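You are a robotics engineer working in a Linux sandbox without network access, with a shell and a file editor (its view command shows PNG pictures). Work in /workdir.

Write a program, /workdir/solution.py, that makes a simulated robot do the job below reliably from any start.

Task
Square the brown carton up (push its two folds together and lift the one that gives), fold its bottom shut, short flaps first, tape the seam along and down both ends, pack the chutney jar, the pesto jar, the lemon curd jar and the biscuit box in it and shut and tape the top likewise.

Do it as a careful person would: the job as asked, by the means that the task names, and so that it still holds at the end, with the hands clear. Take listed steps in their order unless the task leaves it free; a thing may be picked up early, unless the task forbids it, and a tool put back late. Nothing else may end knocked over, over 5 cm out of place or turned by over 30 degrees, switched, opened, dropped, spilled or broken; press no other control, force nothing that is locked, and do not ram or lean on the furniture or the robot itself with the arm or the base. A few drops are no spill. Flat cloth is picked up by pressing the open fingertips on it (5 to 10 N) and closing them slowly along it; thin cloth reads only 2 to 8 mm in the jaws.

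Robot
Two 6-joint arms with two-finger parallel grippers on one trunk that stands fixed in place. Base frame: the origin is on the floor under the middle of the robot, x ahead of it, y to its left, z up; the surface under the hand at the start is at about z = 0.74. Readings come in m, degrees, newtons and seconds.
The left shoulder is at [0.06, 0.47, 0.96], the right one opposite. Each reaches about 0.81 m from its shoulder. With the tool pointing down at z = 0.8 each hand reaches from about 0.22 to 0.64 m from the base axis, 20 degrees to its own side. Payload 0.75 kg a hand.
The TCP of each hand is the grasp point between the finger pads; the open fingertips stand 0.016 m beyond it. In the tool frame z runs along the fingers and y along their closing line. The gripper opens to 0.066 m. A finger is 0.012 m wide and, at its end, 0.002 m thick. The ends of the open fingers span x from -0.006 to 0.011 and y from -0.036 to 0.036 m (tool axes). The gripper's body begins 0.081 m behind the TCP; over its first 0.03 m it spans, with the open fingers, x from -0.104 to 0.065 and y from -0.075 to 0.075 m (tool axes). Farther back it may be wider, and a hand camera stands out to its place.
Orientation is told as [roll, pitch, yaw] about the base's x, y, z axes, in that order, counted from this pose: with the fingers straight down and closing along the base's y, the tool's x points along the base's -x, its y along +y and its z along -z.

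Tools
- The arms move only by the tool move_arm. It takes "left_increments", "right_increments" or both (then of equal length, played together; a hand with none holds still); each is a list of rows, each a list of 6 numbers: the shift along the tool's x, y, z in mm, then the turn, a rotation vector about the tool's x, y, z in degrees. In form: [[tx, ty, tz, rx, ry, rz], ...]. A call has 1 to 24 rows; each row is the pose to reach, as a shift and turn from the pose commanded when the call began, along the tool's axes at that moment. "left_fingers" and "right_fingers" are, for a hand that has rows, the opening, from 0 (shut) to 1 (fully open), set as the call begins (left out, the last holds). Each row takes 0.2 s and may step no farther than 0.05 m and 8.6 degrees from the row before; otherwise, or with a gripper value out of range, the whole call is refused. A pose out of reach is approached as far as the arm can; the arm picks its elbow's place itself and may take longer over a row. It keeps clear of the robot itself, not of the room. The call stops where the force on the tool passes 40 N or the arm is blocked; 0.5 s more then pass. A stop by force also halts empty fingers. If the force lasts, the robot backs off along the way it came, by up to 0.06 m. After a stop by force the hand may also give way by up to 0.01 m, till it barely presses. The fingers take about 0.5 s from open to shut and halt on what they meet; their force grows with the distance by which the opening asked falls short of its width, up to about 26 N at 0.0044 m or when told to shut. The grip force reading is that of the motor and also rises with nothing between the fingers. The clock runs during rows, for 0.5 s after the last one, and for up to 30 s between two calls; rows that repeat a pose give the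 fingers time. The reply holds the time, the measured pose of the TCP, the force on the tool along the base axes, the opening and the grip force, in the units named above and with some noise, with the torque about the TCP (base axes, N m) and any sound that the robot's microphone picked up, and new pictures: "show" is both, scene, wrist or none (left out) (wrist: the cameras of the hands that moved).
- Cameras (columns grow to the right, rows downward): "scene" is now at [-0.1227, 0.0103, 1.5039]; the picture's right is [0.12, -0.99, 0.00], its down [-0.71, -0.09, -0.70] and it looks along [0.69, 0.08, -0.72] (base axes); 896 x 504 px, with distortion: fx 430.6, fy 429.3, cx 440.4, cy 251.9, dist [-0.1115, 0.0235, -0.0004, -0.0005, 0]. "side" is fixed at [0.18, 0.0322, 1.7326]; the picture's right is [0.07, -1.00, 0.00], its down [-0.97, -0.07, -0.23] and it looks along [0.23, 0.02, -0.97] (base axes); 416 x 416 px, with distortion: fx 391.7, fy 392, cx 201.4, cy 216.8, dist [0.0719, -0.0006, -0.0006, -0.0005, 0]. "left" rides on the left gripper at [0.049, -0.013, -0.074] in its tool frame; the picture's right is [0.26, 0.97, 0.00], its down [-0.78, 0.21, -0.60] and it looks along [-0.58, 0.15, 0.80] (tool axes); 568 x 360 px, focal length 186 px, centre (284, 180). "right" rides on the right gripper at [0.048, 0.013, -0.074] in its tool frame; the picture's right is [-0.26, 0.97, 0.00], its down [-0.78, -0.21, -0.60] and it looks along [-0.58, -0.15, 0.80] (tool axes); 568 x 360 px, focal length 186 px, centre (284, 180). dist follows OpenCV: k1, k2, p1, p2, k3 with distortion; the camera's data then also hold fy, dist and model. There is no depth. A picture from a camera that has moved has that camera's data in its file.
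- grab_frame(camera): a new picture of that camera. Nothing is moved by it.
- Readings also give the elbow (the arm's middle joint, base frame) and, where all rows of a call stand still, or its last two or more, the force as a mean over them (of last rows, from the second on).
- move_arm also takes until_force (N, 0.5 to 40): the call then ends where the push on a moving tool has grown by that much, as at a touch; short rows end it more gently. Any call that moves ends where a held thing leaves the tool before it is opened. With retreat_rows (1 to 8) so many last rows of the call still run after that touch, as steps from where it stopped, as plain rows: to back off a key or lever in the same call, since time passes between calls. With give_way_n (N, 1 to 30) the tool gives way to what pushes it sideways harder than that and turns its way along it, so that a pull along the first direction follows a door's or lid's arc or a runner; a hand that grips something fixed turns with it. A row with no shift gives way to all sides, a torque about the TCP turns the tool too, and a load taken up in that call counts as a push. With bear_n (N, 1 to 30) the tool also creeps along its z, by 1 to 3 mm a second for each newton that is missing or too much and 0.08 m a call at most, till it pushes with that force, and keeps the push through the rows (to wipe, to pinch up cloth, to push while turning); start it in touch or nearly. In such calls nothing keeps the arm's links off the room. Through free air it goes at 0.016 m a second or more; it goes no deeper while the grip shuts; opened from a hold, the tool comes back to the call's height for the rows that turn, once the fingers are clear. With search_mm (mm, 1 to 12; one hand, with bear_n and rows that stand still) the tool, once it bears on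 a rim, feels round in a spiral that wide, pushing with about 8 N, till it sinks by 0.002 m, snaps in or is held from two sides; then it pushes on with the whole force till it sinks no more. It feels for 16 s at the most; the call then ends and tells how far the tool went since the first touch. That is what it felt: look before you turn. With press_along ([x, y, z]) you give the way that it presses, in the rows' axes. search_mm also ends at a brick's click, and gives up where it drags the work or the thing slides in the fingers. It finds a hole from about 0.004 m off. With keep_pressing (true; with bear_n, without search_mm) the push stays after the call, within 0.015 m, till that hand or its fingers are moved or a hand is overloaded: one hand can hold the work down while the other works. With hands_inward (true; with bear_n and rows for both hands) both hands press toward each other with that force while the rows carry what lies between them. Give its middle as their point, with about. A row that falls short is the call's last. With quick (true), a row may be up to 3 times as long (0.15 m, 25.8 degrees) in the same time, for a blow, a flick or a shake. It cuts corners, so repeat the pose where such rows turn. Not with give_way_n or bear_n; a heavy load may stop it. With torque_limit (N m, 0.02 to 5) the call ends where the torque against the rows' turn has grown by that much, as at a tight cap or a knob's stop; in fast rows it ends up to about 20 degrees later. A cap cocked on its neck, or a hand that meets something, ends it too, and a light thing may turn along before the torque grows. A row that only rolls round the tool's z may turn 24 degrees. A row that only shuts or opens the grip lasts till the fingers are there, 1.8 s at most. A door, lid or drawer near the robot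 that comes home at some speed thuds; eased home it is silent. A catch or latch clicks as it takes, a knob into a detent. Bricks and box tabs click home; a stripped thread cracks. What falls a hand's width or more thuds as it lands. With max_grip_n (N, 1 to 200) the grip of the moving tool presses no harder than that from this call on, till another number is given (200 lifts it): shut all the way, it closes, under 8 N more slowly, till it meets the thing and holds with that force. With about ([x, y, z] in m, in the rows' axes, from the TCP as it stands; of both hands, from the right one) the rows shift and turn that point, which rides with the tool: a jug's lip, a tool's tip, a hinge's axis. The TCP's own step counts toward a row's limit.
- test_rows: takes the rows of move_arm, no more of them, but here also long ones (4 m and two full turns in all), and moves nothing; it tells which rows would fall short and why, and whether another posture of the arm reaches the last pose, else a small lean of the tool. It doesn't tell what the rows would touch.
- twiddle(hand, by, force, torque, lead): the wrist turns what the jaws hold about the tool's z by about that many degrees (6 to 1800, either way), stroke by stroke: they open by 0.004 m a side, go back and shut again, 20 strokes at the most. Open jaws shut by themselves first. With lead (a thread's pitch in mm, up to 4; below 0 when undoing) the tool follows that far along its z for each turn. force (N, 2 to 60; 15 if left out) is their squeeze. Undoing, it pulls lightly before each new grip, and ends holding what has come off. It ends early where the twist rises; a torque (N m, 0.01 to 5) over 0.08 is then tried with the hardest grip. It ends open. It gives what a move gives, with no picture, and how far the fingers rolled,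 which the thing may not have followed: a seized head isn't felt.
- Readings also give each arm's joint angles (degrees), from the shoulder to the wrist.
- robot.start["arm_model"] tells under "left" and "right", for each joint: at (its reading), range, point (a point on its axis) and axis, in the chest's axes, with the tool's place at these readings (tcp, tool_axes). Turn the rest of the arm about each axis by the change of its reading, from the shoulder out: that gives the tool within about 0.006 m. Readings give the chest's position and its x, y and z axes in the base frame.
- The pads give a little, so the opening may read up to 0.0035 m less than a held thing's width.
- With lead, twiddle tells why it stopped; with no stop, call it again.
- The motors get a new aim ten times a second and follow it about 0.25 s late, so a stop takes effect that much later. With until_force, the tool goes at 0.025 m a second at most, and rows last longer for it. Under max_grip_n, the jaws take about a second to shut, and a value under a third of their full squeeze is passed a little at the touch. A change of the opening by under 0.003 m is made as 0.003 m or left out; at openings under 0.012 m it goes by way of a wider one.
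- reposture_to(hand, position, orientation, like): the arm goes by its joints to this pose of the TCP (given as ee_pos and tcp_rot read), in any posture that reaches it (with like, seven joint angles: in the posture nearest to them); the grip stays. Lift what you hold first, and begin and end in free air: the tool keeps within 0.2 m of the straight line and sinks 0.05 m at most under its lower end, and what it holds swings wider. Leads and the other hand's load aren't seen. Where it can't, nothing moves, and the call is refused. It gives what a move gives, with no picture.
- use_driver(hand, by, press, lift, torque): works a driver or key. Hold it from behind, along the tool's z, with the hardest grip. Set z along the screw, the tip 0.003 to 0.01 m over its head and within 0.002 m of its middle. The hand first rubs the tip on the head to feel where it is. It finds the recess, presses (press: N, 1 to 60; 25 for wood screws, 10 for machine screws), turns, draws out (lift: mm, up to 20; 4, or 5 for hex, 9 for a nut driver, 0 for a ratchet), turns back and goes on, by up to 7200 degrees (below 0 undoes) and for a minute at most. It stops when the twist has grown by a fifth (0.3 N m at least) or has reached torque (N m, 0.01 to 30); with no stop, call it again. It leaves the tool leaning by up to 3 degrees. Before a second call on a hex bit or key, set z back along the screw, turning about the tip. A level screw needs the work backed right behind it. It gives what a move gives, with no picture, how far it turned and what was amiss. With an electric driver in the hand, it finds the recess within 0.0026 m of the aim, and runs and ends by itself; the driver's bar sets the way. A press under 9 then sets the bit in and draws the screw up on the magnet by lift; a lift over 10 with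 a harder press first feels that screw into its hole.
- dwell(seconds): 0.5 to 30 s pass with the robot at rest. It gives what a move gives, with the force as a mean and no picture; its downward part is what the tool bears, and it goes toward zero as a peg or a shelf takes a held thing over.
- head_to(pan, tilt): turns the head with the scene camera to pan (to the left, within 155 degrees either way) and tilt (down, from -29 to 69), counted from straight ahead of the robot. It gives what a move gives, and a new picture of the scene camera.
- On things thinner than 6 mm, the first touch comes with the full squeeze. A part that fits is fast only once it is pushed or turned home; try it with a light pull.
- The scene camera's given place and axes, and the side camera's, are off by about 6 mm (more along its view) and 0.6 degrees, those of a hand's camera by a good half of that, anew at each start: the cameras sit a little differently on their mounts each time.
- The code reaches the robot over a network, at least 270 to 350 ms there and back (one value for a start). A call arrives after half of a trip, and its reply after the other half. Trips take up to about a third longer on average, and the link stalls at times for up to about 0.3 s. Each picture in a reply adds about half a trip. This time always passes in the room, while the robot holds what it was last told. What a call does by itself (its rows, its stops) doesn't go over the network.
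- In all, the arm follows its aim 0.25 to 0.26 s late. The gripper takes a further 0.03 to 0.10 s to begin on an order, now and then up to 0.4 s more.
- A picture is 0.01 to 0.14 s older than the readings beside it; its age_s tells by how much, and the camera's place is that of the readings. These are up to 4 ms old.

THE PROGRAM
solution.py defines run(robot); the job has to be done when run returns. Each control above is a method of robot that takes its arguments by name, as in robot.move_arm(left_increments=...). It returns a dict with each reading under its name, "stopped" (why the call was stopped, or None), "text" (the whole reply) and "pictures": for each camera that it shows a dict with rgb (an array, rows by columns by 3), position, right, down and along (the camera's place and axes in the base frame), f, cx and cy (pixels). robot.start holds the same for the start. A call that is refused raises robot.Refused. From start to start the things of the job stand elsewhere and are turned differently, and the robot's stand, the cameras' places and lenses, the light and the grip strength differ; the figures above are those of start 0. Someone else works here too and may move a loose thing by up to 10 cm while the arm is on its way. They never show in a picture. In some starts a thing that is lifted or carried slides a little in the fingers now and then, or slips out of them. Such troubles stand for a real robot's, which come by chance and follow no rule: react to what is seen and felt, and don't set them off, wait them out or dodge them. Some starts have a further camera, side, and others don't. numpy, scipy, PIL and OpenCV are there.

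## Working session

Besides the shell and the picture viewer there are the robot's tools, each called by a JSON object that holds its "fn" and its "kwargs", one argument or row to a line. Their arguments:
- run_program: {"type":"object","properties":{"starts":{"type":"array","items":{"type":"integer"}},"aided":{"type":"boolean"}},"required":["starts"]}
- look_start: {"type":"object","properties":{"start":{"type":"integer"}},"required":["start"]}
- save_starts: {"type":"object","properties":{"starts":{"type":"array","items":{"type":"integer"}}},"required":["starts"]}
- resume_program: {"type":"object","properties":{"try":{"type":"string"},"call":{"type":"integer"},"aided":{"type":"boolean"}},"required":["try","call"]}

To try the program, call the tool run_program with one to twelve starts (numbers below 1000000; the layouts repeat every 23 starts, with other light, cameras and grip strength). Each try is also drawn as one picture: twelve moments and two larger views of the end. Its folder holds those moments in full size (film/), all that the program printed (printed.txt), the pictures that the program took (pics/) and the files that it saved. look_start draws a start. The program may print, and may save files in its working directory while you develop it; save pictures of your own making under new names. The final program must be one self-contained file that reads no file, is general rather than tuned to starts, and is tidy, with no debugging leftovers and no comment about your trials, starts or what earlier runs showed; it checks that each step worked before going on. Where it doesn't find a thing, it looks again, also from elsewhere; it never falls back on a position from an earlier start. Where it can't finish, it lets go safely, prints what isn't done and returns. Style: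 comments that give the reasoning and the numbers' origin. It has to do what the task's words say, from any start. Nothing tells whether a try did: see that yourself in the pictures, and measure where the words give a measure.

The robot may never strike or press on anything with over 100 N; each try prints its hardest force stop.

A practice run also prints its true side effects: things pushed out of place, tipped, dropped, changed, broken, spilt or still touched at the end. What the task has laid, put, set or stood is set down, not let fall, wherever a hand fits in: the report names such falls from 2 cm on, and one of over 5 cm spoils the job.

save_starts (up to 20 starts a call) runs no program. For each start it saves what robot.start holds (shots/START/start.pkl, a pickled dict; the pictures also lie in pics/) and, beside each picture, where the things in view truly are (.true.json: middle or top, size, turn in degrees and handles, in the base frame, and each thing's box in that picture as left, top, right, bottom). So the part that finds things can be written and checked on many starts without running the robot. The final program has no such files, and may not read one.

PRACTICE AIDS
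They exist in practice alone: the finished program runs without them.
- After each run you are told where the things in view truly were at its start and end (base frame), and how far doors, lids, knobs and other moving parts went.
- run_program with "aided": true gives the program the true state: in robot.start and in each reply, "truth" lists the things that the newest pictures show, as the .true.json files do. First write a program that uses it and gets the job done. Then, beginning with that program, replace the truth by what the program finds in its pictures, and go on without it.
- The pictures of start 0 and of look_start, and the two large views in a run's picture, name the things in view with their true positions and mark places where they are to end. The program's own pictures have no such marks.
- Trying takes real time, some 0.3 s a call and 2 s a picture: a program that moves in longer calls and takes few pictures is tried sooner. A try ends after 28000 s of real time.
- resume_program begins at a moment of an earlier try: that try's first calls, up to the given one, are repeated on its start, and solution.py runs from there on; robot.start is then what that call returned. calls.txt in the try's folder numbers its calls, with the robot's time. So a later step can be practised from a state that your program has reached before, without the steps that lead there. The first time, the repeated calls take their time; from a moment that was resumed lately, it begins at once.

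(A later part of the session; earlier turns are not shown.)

{"fn": "run_program", "kwargs": {
  "starts": [5,52,10,16],
  "aided": true
}}

```text
start 5: the program ran to its end; ended at 312 s after 152 calls; force stops 1, the hardest at 43 N; side effects: none; picture: runs/128_start5/film.png
truly, at the start (base frame, m): brown carton middle [0.365, -0.046, 0.742], turned -101.0 degrees; chutney jar middle [0.648, 0.282, 0.778], turned 98.0 degrees; brown carton inside top [0.322, -0.037, 0.818], turned -101.0 degrees; pesto jar middle [0.571, 0.26, 0.778], turned 107.0 degrees; lemon curd jar middle [0.494, 0.237, 0.778], turned 116.0 degrees; biscuit box middle [0.418, 0.215, 0.774], turned 106.0 degrees; brown carton left bottom flap middle [0.287, -0.004, 0.748], turned to 0.0 degrees (shut 90.0, open 0.0); brown carton front bottom flap middle [0.278, -0.028, 0.742], turned to 0.0 degrees (shut 90.0, open 0.0); brown carton left wall middle [0.37, -0.021, 0.748], turned to 2.0 degrees (shut 90.0, open 0.0); brown carton back bottom flap middle [0.249, -0.175, 0.751], turned to 0.0 degrees (shut 90.0, open 0.0); brown carton back wall middle [0.336, -0.193, 0.751], turned to 178.0 degrees (shut 90.0, open 0.0); brown carton left top flap middle [0.454, -0.038, 0.748], turned to 0.0 degrees (shut 90.0, open 0.0); brown carton front top flap middle [0.452, -0.063, 0.742], turned to 0.0 degrees (shut 90.0, open 0.0); pantry tray middle [0.525, 0.246, 0.746], turned 106.0 degrees; brown carton back top flap middle [0.423, -0.21, 0.751], turned to 0.0 degrees (shut 90.0, open 0.0)
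truly, at the end (base frame, m): chutney jar middle [0.648, 0.282, 0.778], turned 98.0 degrees; brown carton inside top [0.366, -0.041, 0.818], turned -66.0 degrees; pesto jar middle [0.571, 0.26, 0.778], turned 107.0 degrees; lemon curd jar middle [0.494, 0.237, 0.778], turned 116.0 degrees; biscuit box middle [0.418, 0.215, 0.774], turned 106.0 degrees; brown carton back bottom flap middle [0.385, -0.196, 0.751], turned to 0.0 degrees (shut 90.0, open 0.0); red tape gun middle [0.384, -0.454, 0.767], turned -173.0 degrees; brown carton back wall middle [0.467, -0.161, 0.751], turned to 178.0 degrees (shut 90.0, open 0.0); brown carton front bottom flap middle [0.325, -0.059, 0.742], turned to 0.0 degrees (shut 90.0, open 0.0); brown carton left bottom flap middle [0.319, -0.035, 0.748], turned to 0.0 degrees (shut 90.0, open 0.0); pantry tray middle [0.525, 0.246, 0.746], turned 106.0 degrees; brown carton back top flap middle [0.548, -0.125, 0.751], turned to 0.0 degrees (shut 90.0, open 0.0); brown carton left wall middle [0.396, 0.0, 0.748], turned to 2.0 degrees (shut 90.0, open 0.0); brown carton left top flap middle [0.474, 0.034, 0.748], turned to 0.0 degrees (shut 90.0, open 0.0)
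truly, parts that move: brown carton left bottom flap turns from 90 (shut) to 0 (open) degrees: 0 at the start, 0 to 0 on the way, 0 at the end; brown carton front bottom flap turns from 90 (shut) to 0 (open) degrees: 0 at the start, 0 to 0 on the way, 0 at the end; brown carton left wall turns from 90 (shut) to 0 (open) degrees: 2 at the start, 2 to 2 on the way, 2 at the end; brown carton back bottom flap turns from 90 (shut) to 0 (open) degrees: 0 at the start, 0 to 0 on the way, 0 at the end; brown carton back wall turns from 90 (shut) to 0 (open) degrees: 178 at the start, 178 to 178 on the way, 178 at the end; brown carton left top flap turns from 90 (shut) to 0 (open) degrees: 0 at the start, 0 to 0 on the way, 0 at the end; brown carton front top flap turns from 90 (shut) to 0 (open) degrees: 0 at the start, 0 to 0 on the way, 0 at the end; brown carton back top flap turns from 90 (shut) to 0 (open) degrees: 0 at the start, 0 to 0 on the way, 0 at the end
stopped in row 22 (right hand): the force on the tool passed its limit at 43 N
While drops: the tape gun is nowhere to be seen.
NOT DONE drops

start 52: the program ran to its end; ended at 480 s after 204 calls; force stops 1, the hardest at 48 N; side effects: none; picture: runs/128_start52/film.png
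truly, at the start (base frame, m): brown carton middle [0.491, -0.074, 0.742], turned -82.0 degrees; chutney jar middle [0.434, 0.15, 0.778], turned -102.0 degrees; brown carton inside top [0.447, -0.081, 0.818], turned -82.0 degrees; pesto jar middle [0.514, 0.145, 0.778], turned -93.0 degrees; lemon curd jar middle [0.594, 0.14, 0.778], turned -84.0 degrees; biscuit box middle [0.673, 0.135, 0.774], turned -94.0 degrees; brown carton left bottom flap middle [0.404, -0.062, 0.748], turned to 0.0 degrees (shut 90.0, open 0.0); brown carton front bottom flap middle [0.403, -0.087, 0.742], turned to 0.0 degrees (shut 90.0, open 0.0); brown carton left wall middle [0.488, -0.05, 0.748], turned to 2.0 degrees (shut 90.0, open 0.0); brown carton back bottom flap middle [0.425, -0.236, 0.751], turned to 0.0 degrees (shut 90.0, open 0.0); brown carton back wall middle [0.513, -0.223, 0.751], turned to 178.0 degrees (shut 90.0, open 0.0); pantry tray middle [0.562, 0.142, 0.746], turned -94.0 degrees; brown carton left top flap middle [0.572, -0.037, 0.748], turned to 0.0 degrees (shut 90.0, open 0.0); brown carton front top flap middle [0.579, -0.061, 0.742], turned to 0.0 degrees (shut 90.0, open 0.0); brown carton back top flap middle [0.601, -0.21, 0.751], turned to 0.0 degrees (shut 90.0, open 0.0); yellow napkin middle [0.521, 0.499, 0.742], its own corners [[0.7, 0.323, 0.74], [0.7, 0.677, 0.74], [0.34, 0.673, 0.74], [0.34, 0.324, 0.74]], 100% lying open
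truly, at the end (base frame, m): chutney jar middle [0.434, 0.15, 0.778], turned -102.0 degrees; brown carton inside top [0.367, -0.109, 0.819], turned -79.0 degrees; pesto jar middle [0.514, 0.145, 0.778], turned -93.0 degrees; lemon curd jar middle [0.594, 0.14, 0.778], turned -84.0 degrees; biscuit box middle [0.673, 0.135, 0.774], turned -94.0 degrees; brown carton back bottom flap middle [0.353, -0.265, 0.751], turned to 0.0 degrees (shut 90.0, open 0.0); brown carton back wall middle [0.44, -0.248, 0.751], turned to 178.0 degrees (shut 90.0, open 0.0); brown carton front bottom flap middle [0.324, -0.118, 0.742], turned to -0.0 degrees (shut 90.0, open 0.0); brown carton left bottom flap middle [0.323, -0.092, 0.748], turned to 0.4 degrees (shut 90.0, open 0.0); brown carton left wall middle [0.406, -0.076, 0.748], turned to 2.0 degrees (shut 90.0, open 0.0); brown carton back top flap middle [0.527, -0.23, 0.751], turned to 0.0 degrees (shut 90.0, open 0.0); brown carton front top flap middle [0.498, -0.083, 0.742], turned to 0.0 degrees (shut 90.0, open 0.0); brown carton left top flap middle [0.489, -0.059, 0.748], turned to 0.0 degrees (shut 90.0, open 0.0)
truly, parts that move: brown carton left bottom flap turns from 90 (shut) to 0 (open) degrees: 0 at the start, 0 to 0.5 on the way, 0.4 at the end; brown carton front bottom flap turns from 90 (shut) to 0 (open) degrees: 0 at the start, 0 to 0 on the way, -0 at the end; brown carton left wall turns from 90 (shut) to 0 (open) degrees: 2 at the start, 2 to 2 on the way, 2 at the end; brown carton back bottom flap turns from 90 (shut) to 0 (open) degrees: 0 at the start, 0 to 0 on the way, 0 at the end; brown carton back wall turns from 90 (shut) to 0 (open) degrees: 178 at the start, 178 to 178 on the way,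 178 at the end; brown carton left top flap turns from 90 (shut) to 0 (open) degrees: 0 at the start, 0 to 0 on the way, 0 at the end; brown carton front top flap turns from 90 (shut) to 0 (open) degrees: 0 at the start, 0 to 0 on the way, 0 at the end; brown carton back top flap turns from 90 (shut) to 0 (open) degrees: 0 at the start, 0 to 0 on the way, 0 at the end
stopped in row 17 (right hand): the force on the tool passed its limit at 48 N
While drops: the fallen tape gun is not back in its place.
NOT DONE drops

start 10: the program ran to its end; ended at 507 s after 257 calls; force stops 0; side effects: none; picture: runs/128_start10/film.png
truly, at the start (base frame, m): brown carton middle [0.502, -0.125, 0.742], turned -86.0 degrees; chutney jar middle [0.419, 0.081, 0.778], turned -93.0 degrees; brown carton inside top [0.458, -0.129, 0.818], turned -86.0 degrees; pesto jar middle [0.498, 0.088, 0.778], turned -84.0 degrees; lemon curd jar middle [0.578, 0.096, 0.778], turned -75.0 degrees; biscuit box middle [0.658, 0.103, 0.774], turned -85.0 degrees; brown carton back bottom flap middle [0.425, -0.281, 0.751], turned to 0.0 degrees (shut 90.0, open 0.0); brown carton front bottom flap middle [0.414, -0.132, 0.742], turned to 0.0 degrees (shut 90.0, open 0.0); brown carton left bottom flap middle [0.416, -0.107, 0.748], turned to 0.0 degrees (shut 90.0, open 0.0); brown carton back wall middle [0.513, -0.275, 0.751], turned to 178.0 degrees (shut 90.0, open 0.0); brown carton left wall middle [0.5, -0.1, 0.748], turned to 2.0 degrees (shut 90.0, open 0.0); brown carton back top flap middle [0.602, -0.268, 0.751], turned to 0.0 degrees (shut 90.0, open 0.0); brown carton left top flap middle [0.585, -0.094, 0.748], turned to 0.0 degrees (shut 90.0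, open 0.0); brown carton front top flap middle [0.591, -0.119, 0.742], turned to 0.0 degrees (shut 90.0, open 0.0); yellow napkin middle [0.521, 0.449, 0.742], its own corners [[0.7, 0.273, 0.74], [0.701, 0.626, 0.74], [0.34, 0.623, 0.74], [0.34, 0.274, 0.74]], 100% lying open; pantry tray middle [0.546, 0.093, 0.746], turned -85.0 degrees
truly, at the end (base frame, m): brown carton middle [0.412, -0.132, 0.742], turned -72.0 degrees; chutney jar middle [0.419, 0.081, 0.778], turned -93.0 degrees; brown carton inside top [0.369, -0.145, 0.819], turned -72.0 degrees; pesto jar middle [0.498, 0.088, 0.778], turned -84.0 degrees; lemon curd jar middle [0.578, 0.096, 0.778], turned -75.0 degrees; biscuit box middle [0.658, 0.103, 0.774], turned -85.0 degrees; brown carton back bottom flap middle [0.372, -0.302, 0.751], turned to 0.2 degrees (shut 90.0, open 0.0); brown carton front bottom flap middle [0.327, -0.159, 0.742], turned to -0.1 degrees (shut 90.0, open 0.0); brown carton left bottom flap middle [0.323, -0.134, 0.748], turned to 0.2 degrees (shut 90.0, open 0.0); brown carton back wall middle [0.457, -0.275, 0.751], turned to 178.0 degrees (shut 90.0, open 0.0); brown carton left wall middle [0.404, -0.108, 0.748], turned to 2.0 degrees (shut 90.0, open 0.0); brown carton back top flap middle [0.542, -0.248, 0.751], turned to 0.4 degrees (shut 90.0, open 0.0); brown carton left top flap middle [0.485, -0.082, 0.748], turned to -0.1 degrees (shut 90.0, open 0.0); brown carton front top flap middle [0.496, -0.105, 0.742], turned to 0.5 degrees (shut 90.0, open 0.0); red tape gun middle [0.528, -0.509, 0.789], turned 173.0 degrees; yellow napkin middle [0.521, 0.449, 0.742], its own corners [[0.7, 0.273, 0.74], [0.701, 0.626, 0.74], [0.34, 0.623, 0.74], [0.34, 0.274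, 0.74]], 100% lying open
truly, parts that move: brown carton back bottom flap turns from 90 (shut) to 0 (open) degrees: 0 at the start, 0 to 0.2 on the way, 0.2 at the end; brown carton front bottom flap turns from 90 (shut) to 0 (open) degrees: 0 at the start, -0.1 to 0 on the way, -0.1 at the end; brown carton left bottom flap turns from 90 (shut) to 0 (open) degrees: 0 at the start, 0 to 0.2 on the way, 0.2 at the end; brown carton back wall turns from 90 (shut) to 0 (open) degrees: 178 at the start, 178 to 178 on the way, 178 at the end; brown carton left wall turns from 90 (shut) to 0 (open) degrees: 2 at the start, 2 to 2 on the way, 2 at the end; brown carton back top flap turns from 90 (shut) to 0 (open) degrees: 0 at the start, 0 to 0.4 on the way, 0.4 at the end; brown carton left top flap turns from 90 (shut) to 0 (open) degrees: 0 at the start, -0.1 to 0 on the way, -0.1 at the end; brown carton front top flap turns from 90 (shut) to 0 (open) degrees: 0 at the start, 0 to 0.5 on the way, 0.5 at the end
the tape gun is nowhere to be seen
While drops: the tape gun is nowhere to be seen.
NOT DONE drops

start 16: the program ran to its end; ended at 332 s after 152 calls; force stops 1, the hardest at 42 N; side effects: tape gun on the floor; picture: runs/128_start16/film.png
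truly, at the start (base frame, m): chutney jar middle [0.663, 0.129, 0.778], turned 78.0 degrees; brown carton inside top [0.489, -0.097, 0.818], turned -125.0 degrees; pesto jar middle [0.583, 0.135, 0.778], turned 87.0 degrees; lemon curd jar middle [0.503, 0.141, 0.778], turned 96.0 degrees; biscuit box middle [0.423, 0.148, 0.774], turned 86.0 degrees; brown carton back bottom flap middle [0.367, -0.194, 0.751], turned to 0.0 degrees (shut 90.0, open 0.0); brown carton back wall middle [0.44, -0.245, 0.751], turned to 178.0 degrees (shut 90.0, open 0.0); brown carton front bottom flap middle [0.453, -0.071, 0.742], turned to 0.0 degrees (shut 90.0, open 0.0); brown carton left bottom flap middle [0.471, -0.053, 0.748], turned to 0.0 degrees (shut 90.0, open 0.0); brown carton back top flap middle [0.513, -0.296, 0.751], turned to 0.0 degrees (shut 90.0, open 0.0); brown carton left wall middle [0.54, -0.102, 0.748], turned to 2.0 degrees (shut 90.0, open 0.0); brown carton front top flap middle [0.599, -0.173, 0.742], turned to 0.0 degrees (shut 90.0, open 0.0); brown carton left top flap middle [0.61, -0.15, 0.748], turned to 0.0 degrees (shut 90.0, open 0.0); pantry tray middle [0.535, 0.139, 0.746], turned 86.0 degrees; red tape gun middle [0.487, -0.469, 0.769], turned 12.0 degrees
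truly, at the end (base frame, m): brown carton middle [0.405, -0.099, 0.742], turned -106.0 degrees; chutney jar middle [0.663, 0.129, 0.778], turned 78.0 degrees; brown carton inside top [0.362, -0.087, 0.818], turned -106.0 degrees; pesto jar middle [0.583, 0.135, 0.778], turned 87.0 degrees; lemon curd jar middle [0.503, 0.141, 0.778], turned 96.0 degrees; biscuit box middle [0.423, 0.148, 0.774], turned 86.0 degrees; brown carton back bottom flap middle [0.278, -0.218, 0.751], turned to 0.1 degrees (shut 90.0, open 0.0); brown carton back wall middle [0.363, -0.243, 0.751], turned to 178.0 degrees (shut 90.0, open 0.0); brown carton back top flap middle [0.448, -0.268, 0.751], turned to 0.0 degrees (shut 90.0, open 0.0); brown carton front bottom flap middle [0.319, -0.074, 0.742], turned to 0.0 degrees (shut 90.0, open 0.0); brown carton left bottom flap middle [0.33, -0.051, 0.748], turned to 0.0 degrees (shut 90.0, open 0.0); brown carton left wall middle [0.412, -0.075, 0.748], turned to 2.0 degrees (shut 90.0, open 0.0); brown carton front top flap middle [0.49, -0.124, 0.742], turned to 0.0 degrees (shut 90.0, open 0.0); brown carton left top flap middle [0.493, -0.099, 0.748], turned to 0.0 degrees (shut 90.0, open 0.0); pantry tray middle [0.535, 0.139, 0.746], turned 86.0 degrees
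truly, parts that move: brown carton back bottom flap turns from 90 (shut) to 0 (open) degrees: 0 at the start, 0 to 0.1 on the way, 0.1 at the end; brown carton back wall turns from 90 (shut) to 0 (open) degrees: 178 at the start, 178 to 178 on the way, 178 at the end; brown carton front bottom flap turns from 90 (shut) to 0 (open) degrees: 0 at the start, 0 to 0 on the way, 0 at the end; brown carton left bottom flap turns from 90 (shut) to 0 (open) degrees: 0 at the start, 0 to 0 on the way, 0 at the end; brown carton back top flap turns from 90 (shut) to 0 (open) degrees: 0 at the start, 0 to 0 on the way, 0 at the end; brown carton left wall turns from 90 (shut) to 0 (open) degrees: 2 at the start, 2 to 2 on the way, 2 at the end; brown carton front top flap turns from 90 (shut) to 0 (open) degrees: 0 at the start, 0 to 0 on the way, 0 at the end; brown carton left top flap turns from 90 (shut) to 0 (open) degrees: 0 at the start, 0 to 0 on the way, 0 at the end
stopped in row 3 (right hand): the force on the tool passed its limit at 42 N
While drops: the tape gun is nowhere to be seen.
NOT DONE drops
```

```bash
cd /workdir; for s in 5 52 10 16; do W=220 N=2000 ./L 128_start$s 'gun|drop|STOP|\*\*|->|thud'; done
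```

```text
---- 128_start5
#89 first gun (393 -420 769) yaw -7 tilt 0 
== drop0 call 89 t 165
  -> bring_gun_home (380 -434 769) -8 -1
#108 after gun (385 -447 767) yaw -9 tilt 175 
#110 dropped gun (384 -447 767) yaw -9 tilt 176 
  -> bring_gun_home (349 -421 780) -9 -1
STOPPED 127 stopped in row 22 (right hand): the force on the tool passed its limit at 43 N (the readings are from after th bring_gun_home:1802
** 130 stopped in row 22 (right hand): the force on the tool passed its limit at 43 N recover_gun:1835 _w:2544 bring_gun_home:1802 move:295 send:321
** 144 While drops: the tape gun is nowhere to be seen. drops:2561 recover_gun:1824 seek_gun:946 seek:934
** 150 NOT DONE drops
---- 128_start52
#70 first gun (578 -485 769) yaw 19 tilt 0 
== drop0 call 70 t 147
  -> bring_gun_home (555 -512 769) 18 -1
#90 after gun (593 -517 767) yaw 18 tilt 176 
#92 dropped gun (593 -517 767) yaw 18 tilt 176 
  -> bring_gun_home (535 -519 780) 17 -1
#114 after gun (349 -561 767) yaw -162 tilt 175 
  -> bring_gun_home (382 -567 780) -163 -1
#135 after gun (352 -559 767) yaw -162 tilt 176 
  -> bring_gun_home (385 -568 780) -163 -1
STOPPED 151 stopped in row 17 (right hand): the force on the tool passed its limit at 48 N (the readings are from after th bring_gun_home:1802
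** 154 stopped in row 17 (right hand): the force on the tool passed its limit at 48 N recover_gun:1835 _w:2544 bring_gun_home:1802 move:295 send:321
  -> topple_gun (532 -596 780) -54 0
#168 after gun (525 -496 789) yaw -55 tilt 90 
  -> topple_gun (501 -480 780) -51 0
#176 after gun (569 -459 789) yaw -37 tilt 90 
  -> topple_gun (538 -450 780) -35 0
#186 after gun (549 -488 789) yaw -45 tilt 90 
  -> topple_gun (521 -476 780) -42 0
#196 after gun (471 -564 769) yaw -64 tilt 0 
** 196 While drops: the fallen tape gun is not back in its place. drops:2561 recover_gun:1836
** 202 NOT DONE drops
20:59
---- 128_start52
#70 first gun (578 -485 769) yaw 19 tilt 0 
== drop0 call 70 t 147
  -> bring_gun_home (555 -512 769) 18 -1
#90 after gun (593 -517 767) yaw 18 tilt 176 
#92 dropped gun (593 -517 767) yaw 18 tilt 176 
  -> bring_gun_home (535 -519 780) 17 -1
#114 after gun (349 -561 767) yaw -162 tilt 175 
  -> bring_gun_home (382 -567 780) -163 -1
#135 after gun (352 -559 767) yaw -162 tilt 176 
  -> bring_gun_home (385 -568 780) -163 -1
STOPPED 151 stopped in row 17 (right hand): the force on the tool passed its limit at 48 N (the readings are from after th bring_gun_home:1802
** 154 stopped in row 17 (right hand): the force on the tool passed its limit at 48 N recover_gun:1835 _w:2544 bring_gun_home:1802 move:295 send:321
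  -> topple_gun (532 -596 780) -54 0
#168 after gun (525 -496 789) yaw -55 tilt 90 
  -> topple_gun (501 -480 780) -51 0
#176 after gun (569 -459 789) yaw -37 tilt 90 
  -> topple_gun (538 -450 780) -35 0
#186 after gun (549 -488 789) yaw -45 tilt 90 
  -> topple_gun (521 -476 780) -42 0
#196 after gun (471 -564 769) yaw -64 tilt 0 
** 196 While drops: the fallen tape gun is not back in its place. drops:2561 recover_gun:1836
** 202 NOT DONE drops
20:59
---- 128_start10
#121 first gun (622 -584 769) yaw -11 tilt 0 
== drop0 call 121 t 207
  -> bring_gun_home (596 -599 769) -15 -1
#139 after gun (627 -622 768) yaw -25 tilt 174 
#142 dropped gun (626 -621 767) yaw -26 tilt 176 
  -> bring_gun_home (592 -589 780) -26 -1
#165 after gun (641 -589 769) yaw -14 tilt 0 
#171 recovered gun (641 -589 769) yaw -14 tilt 0 (old)
== drop1 call 171 t 334
== take_gun call 171 t 334
#185 gun  125 125 tool(-8 -2 -22) seat 53.8 -10.4 gap 21.8
#193 dropped gun (619 -411 789) yaw 125 tilt 90 
  -> topple_gun (636 -432 780) 120 0
#203 after gun (577 -437 789) yaw 141 tilt 90 
  -> topple_gun (599 -451 780) 136 0
#213 after gun (546 -471 789) yaw 157 tilt 90 
  -> topple_gun (569 -476 780) 151 0
#227 after gun (528 -509 789) yaw 173 tilt 90 
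** 235 the tape gun is nowhere to be seen recover_gun:1824 seek_gun:946 seek:934
** 249 While drops: the tape gun is nowhere to be seen. drops:2561 recover_gun:1824 seek_gun:946 seek:934
** 255 NOT DONE drops
20:59
---- 128_start16
#89 first gun (487 -469 769) yaw 12 tilt 0 
== drop0 call 89 t 172
  -> bring_gun_home (471 -485 769) 13 -1
STOPPED 104 stopped in row 3 (right hand): the force on the tool passed its limit at 42 N (the readings are from after the bring_gun_home:1802
** 107 stopped in row 3 (right hand): the force on the tool passed its limit at 42 N _w:2544 bring_gun_home:1802 move:295 send:321
  -> bring_gun_home (447 -484 780) 10 -1
  [133] heard: thud, thud
#135 after gun (259 -515 753) yaw -167 tilt 174 (old)
** 144 While drops: the tape gun is nowhere to be seen. drops:2561 recover_gun:1824 seek_gun:946 seek:934
** 150 NOT DONE drops
20:59
```

```bash
cd /workdir && ./TR 128_start52 96 153 | cut -c1-130; CROP=440,130,860,440 SC=0.8 COLS=4 python3 dev/pic.py 128_start5:132,134,136,138 128_start10:229,231,233,235 128_start52:156,158,170,178
```

```text
97 bring_gun_home:1787 r(449 -545 868) lag(-0 -0 0) F(9 -2 -1)
98 bring_gun_home:1788 r(449 -544 800) lag(-0 -1 -2) F(1 0 2)
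99 bring_gun_home:1789 r(446 -544 747) lag(3 -1 1) F(-1 0 3)
100 bring_gun_home:1789 r(449 -545 747) lag(-0 -0 1) F(-5 1 2)
101 bring_gun_home:1790 r(449 -543 748) lag(-0 -1 0) F(-3 -0 -2)
102 bring_gun_home:1790 r(450 -543 749) lag(-1 -1 -1) F(0 -0 0) g21.9
103 bring_gun_home:1794 r(571 -509 1001) lag(0 1 2) F(-13 1 -7) g21.9
104 bring_gun_home:1800 r(498 -534 1011) lag(-28 -6 2) F(12 -0 0) g21.9
105 bring_gun_home:1800 r(470 -538 1011) lag(-0 -2 2) F(10 0 0) g21.9
106 bring_gun_home:1801 r(470 -538 1011) lag(-0 -2 2) F(-2 0 -4) g21.9
107 bring_gun_home:1801 r(470 -538 1011) lag(-0 -2 2) F(-2 2 -5) g21.6
108 bring_gun_home:1802 r(635 -485 973) lag(-157 -52 -223) F(8 -0 -2) g21.6
109 bring_gun_home:1802 r(477 -537 781) lag(-6 -2 -33) F(-5 1 3) g21.9
110 bring_gun_home:1802 r(473 -539 750) lag(-3 -1 -2) F(-6 1 4) g21.9
111 bring_gun_home:1804 r(473 -539 749) lag(-3 -1 -1) F(1 -0 0) g21.6
112 bring_gun_home:1804 r(472 -539 749) lag(-3 0 -1) F(4 -1 -0)
113 bring_gun_home:1805 r(471 -540 935) lag(-1 1 -1) F(2 -0 -4)
115 recover_gun:1823 r(373 -471 1063) lag(-1 1 2) F(6 0 2)
117 recover_gun:1827 r(364 -545 980) lag(-0 -0 -0) F(1 -0 3)
119 bring_gun_home:1787 r(469 -541 868) lag(-1 0 -0) F(-7 0 0)
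120 bring_gun_home:1788 r(467 -540 799) lag(1 -1 -1) F(2 -1 3)
121 bring_gun_home:1789 r(467 -539 746) lag(1 -1 2) F(0 -1 3)
122 bring_gun_home:1789 r(467 -540 748) lag(1 -1 0) F(-5 0 -1)
123 bring_gun_home:1790 r(469 -540 748) lag(-1 -1 0) F(1 -1 -2)
124 bring_gun_home:1790 r(470 -540 748) lag(-2 -1 -0) F(3 0 -0) g22.7
125 bring_gun_home:1794 r(344 -578 1001) lag(2 -0 2) F(7 -2 -3) g21.9
126 bring_gun_home:1800 r(472 -538 1013) lag(-2 -1 0) F(-8 2 -5) g21.9
127 bring_gun_home:1801 r(472 -538 1013) lag(-2 -1 0) F(4 -0 0) g21.9
128 bring_gun_home:1801 r(472 -538 1013) lag(-2 -1 0) F(4 -1 0) g21.6
129 bring_gun_home:1802 r(634 -487 971) lag(-157 -50 -221) F(12 -0 1) g21.6
130 bring_gun_home:1802 r(476 -538 782) lag(-5 -1 -34) F(-5 2 4) g21.6
131 bring_gun_home:1802 r(473 -539 750) lag(-3 -0 -2) F(-3 0 5) g21.9
132 bring_gun_home:1804 r(473 -539 750) lag(-3 -0 -2) F(4 0 1) g21.6
133 bring_gun_home:1804 r(472 -540 749) lag(-2 0 -1) F(4 -1 -0)
134 bring_gun_home:1805 r(469 -539 935) lag(0 -0 -1) F(1 -0 -3)
136 recover_gun:1823 r(370 -471 1067) lag(2 1 -1) F(7 -1 2)
138 recover_gun:1827 r(365 -544 979) lag(0 -0 1) F(0 1 2)
140 bring_gun_home:1787 r(471 -541 870) lag(-0 -1 -2) F(-7 1 1)
141 bring_gun_home:1788 r(471 -540 799) lag(-0 -2 -1) F(1 -0 3)
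142 bring_gun_home:1789 r(472 -541 749) lag(-1 -1 -1) F(1 -0 3)
143 bring_gun_home:1789 r(471 -541 746) lag(-0 -1 2) F(0 -0 2)
144 bring_gun_home:1790 r(471 -541 747) lag(0 -1 1) F(-0 -0 -1)
145 bring_gun_home:1790 r(471 -543 747) lag(-1 1 1) F(-0 0 0) g22.4
146 bring_gun_home:1794 r(348 -579 1000) lag(0 -1 3) F(7 -2 -2) g21.9
147 bring_gun_home:1800 r(471 -540 1012) lag(-1 1 1) F(-9 1 -6) g21.9
148 bring_gun_home:1801 r(471 -540 1012) lag(-1 1 1) F(-1 0 -4) g21.9
149 bring_gun_home:1801 r(471 -540 1012) lag(-1 1 1) F(-1 0 -5) g21.6
150 bring_gun_home:1802 r(641 -484 1003) lag(-163 -53 -252) F(8 0 13) g23.2
151 bring_gun_home:1802 r(541 -521 925) lag(-66 -18 -176) F(-3 0 5) g42.4
152 bring_gun_home:1804 r(544 -522 929) lag(-2 1 -4) F(-1 -1 -2) g40.2
153 bring_gun_home:1804 r(544 -521 929) lag(-3 0 -4) F(1 -0 -1)
(1344, 744)
```

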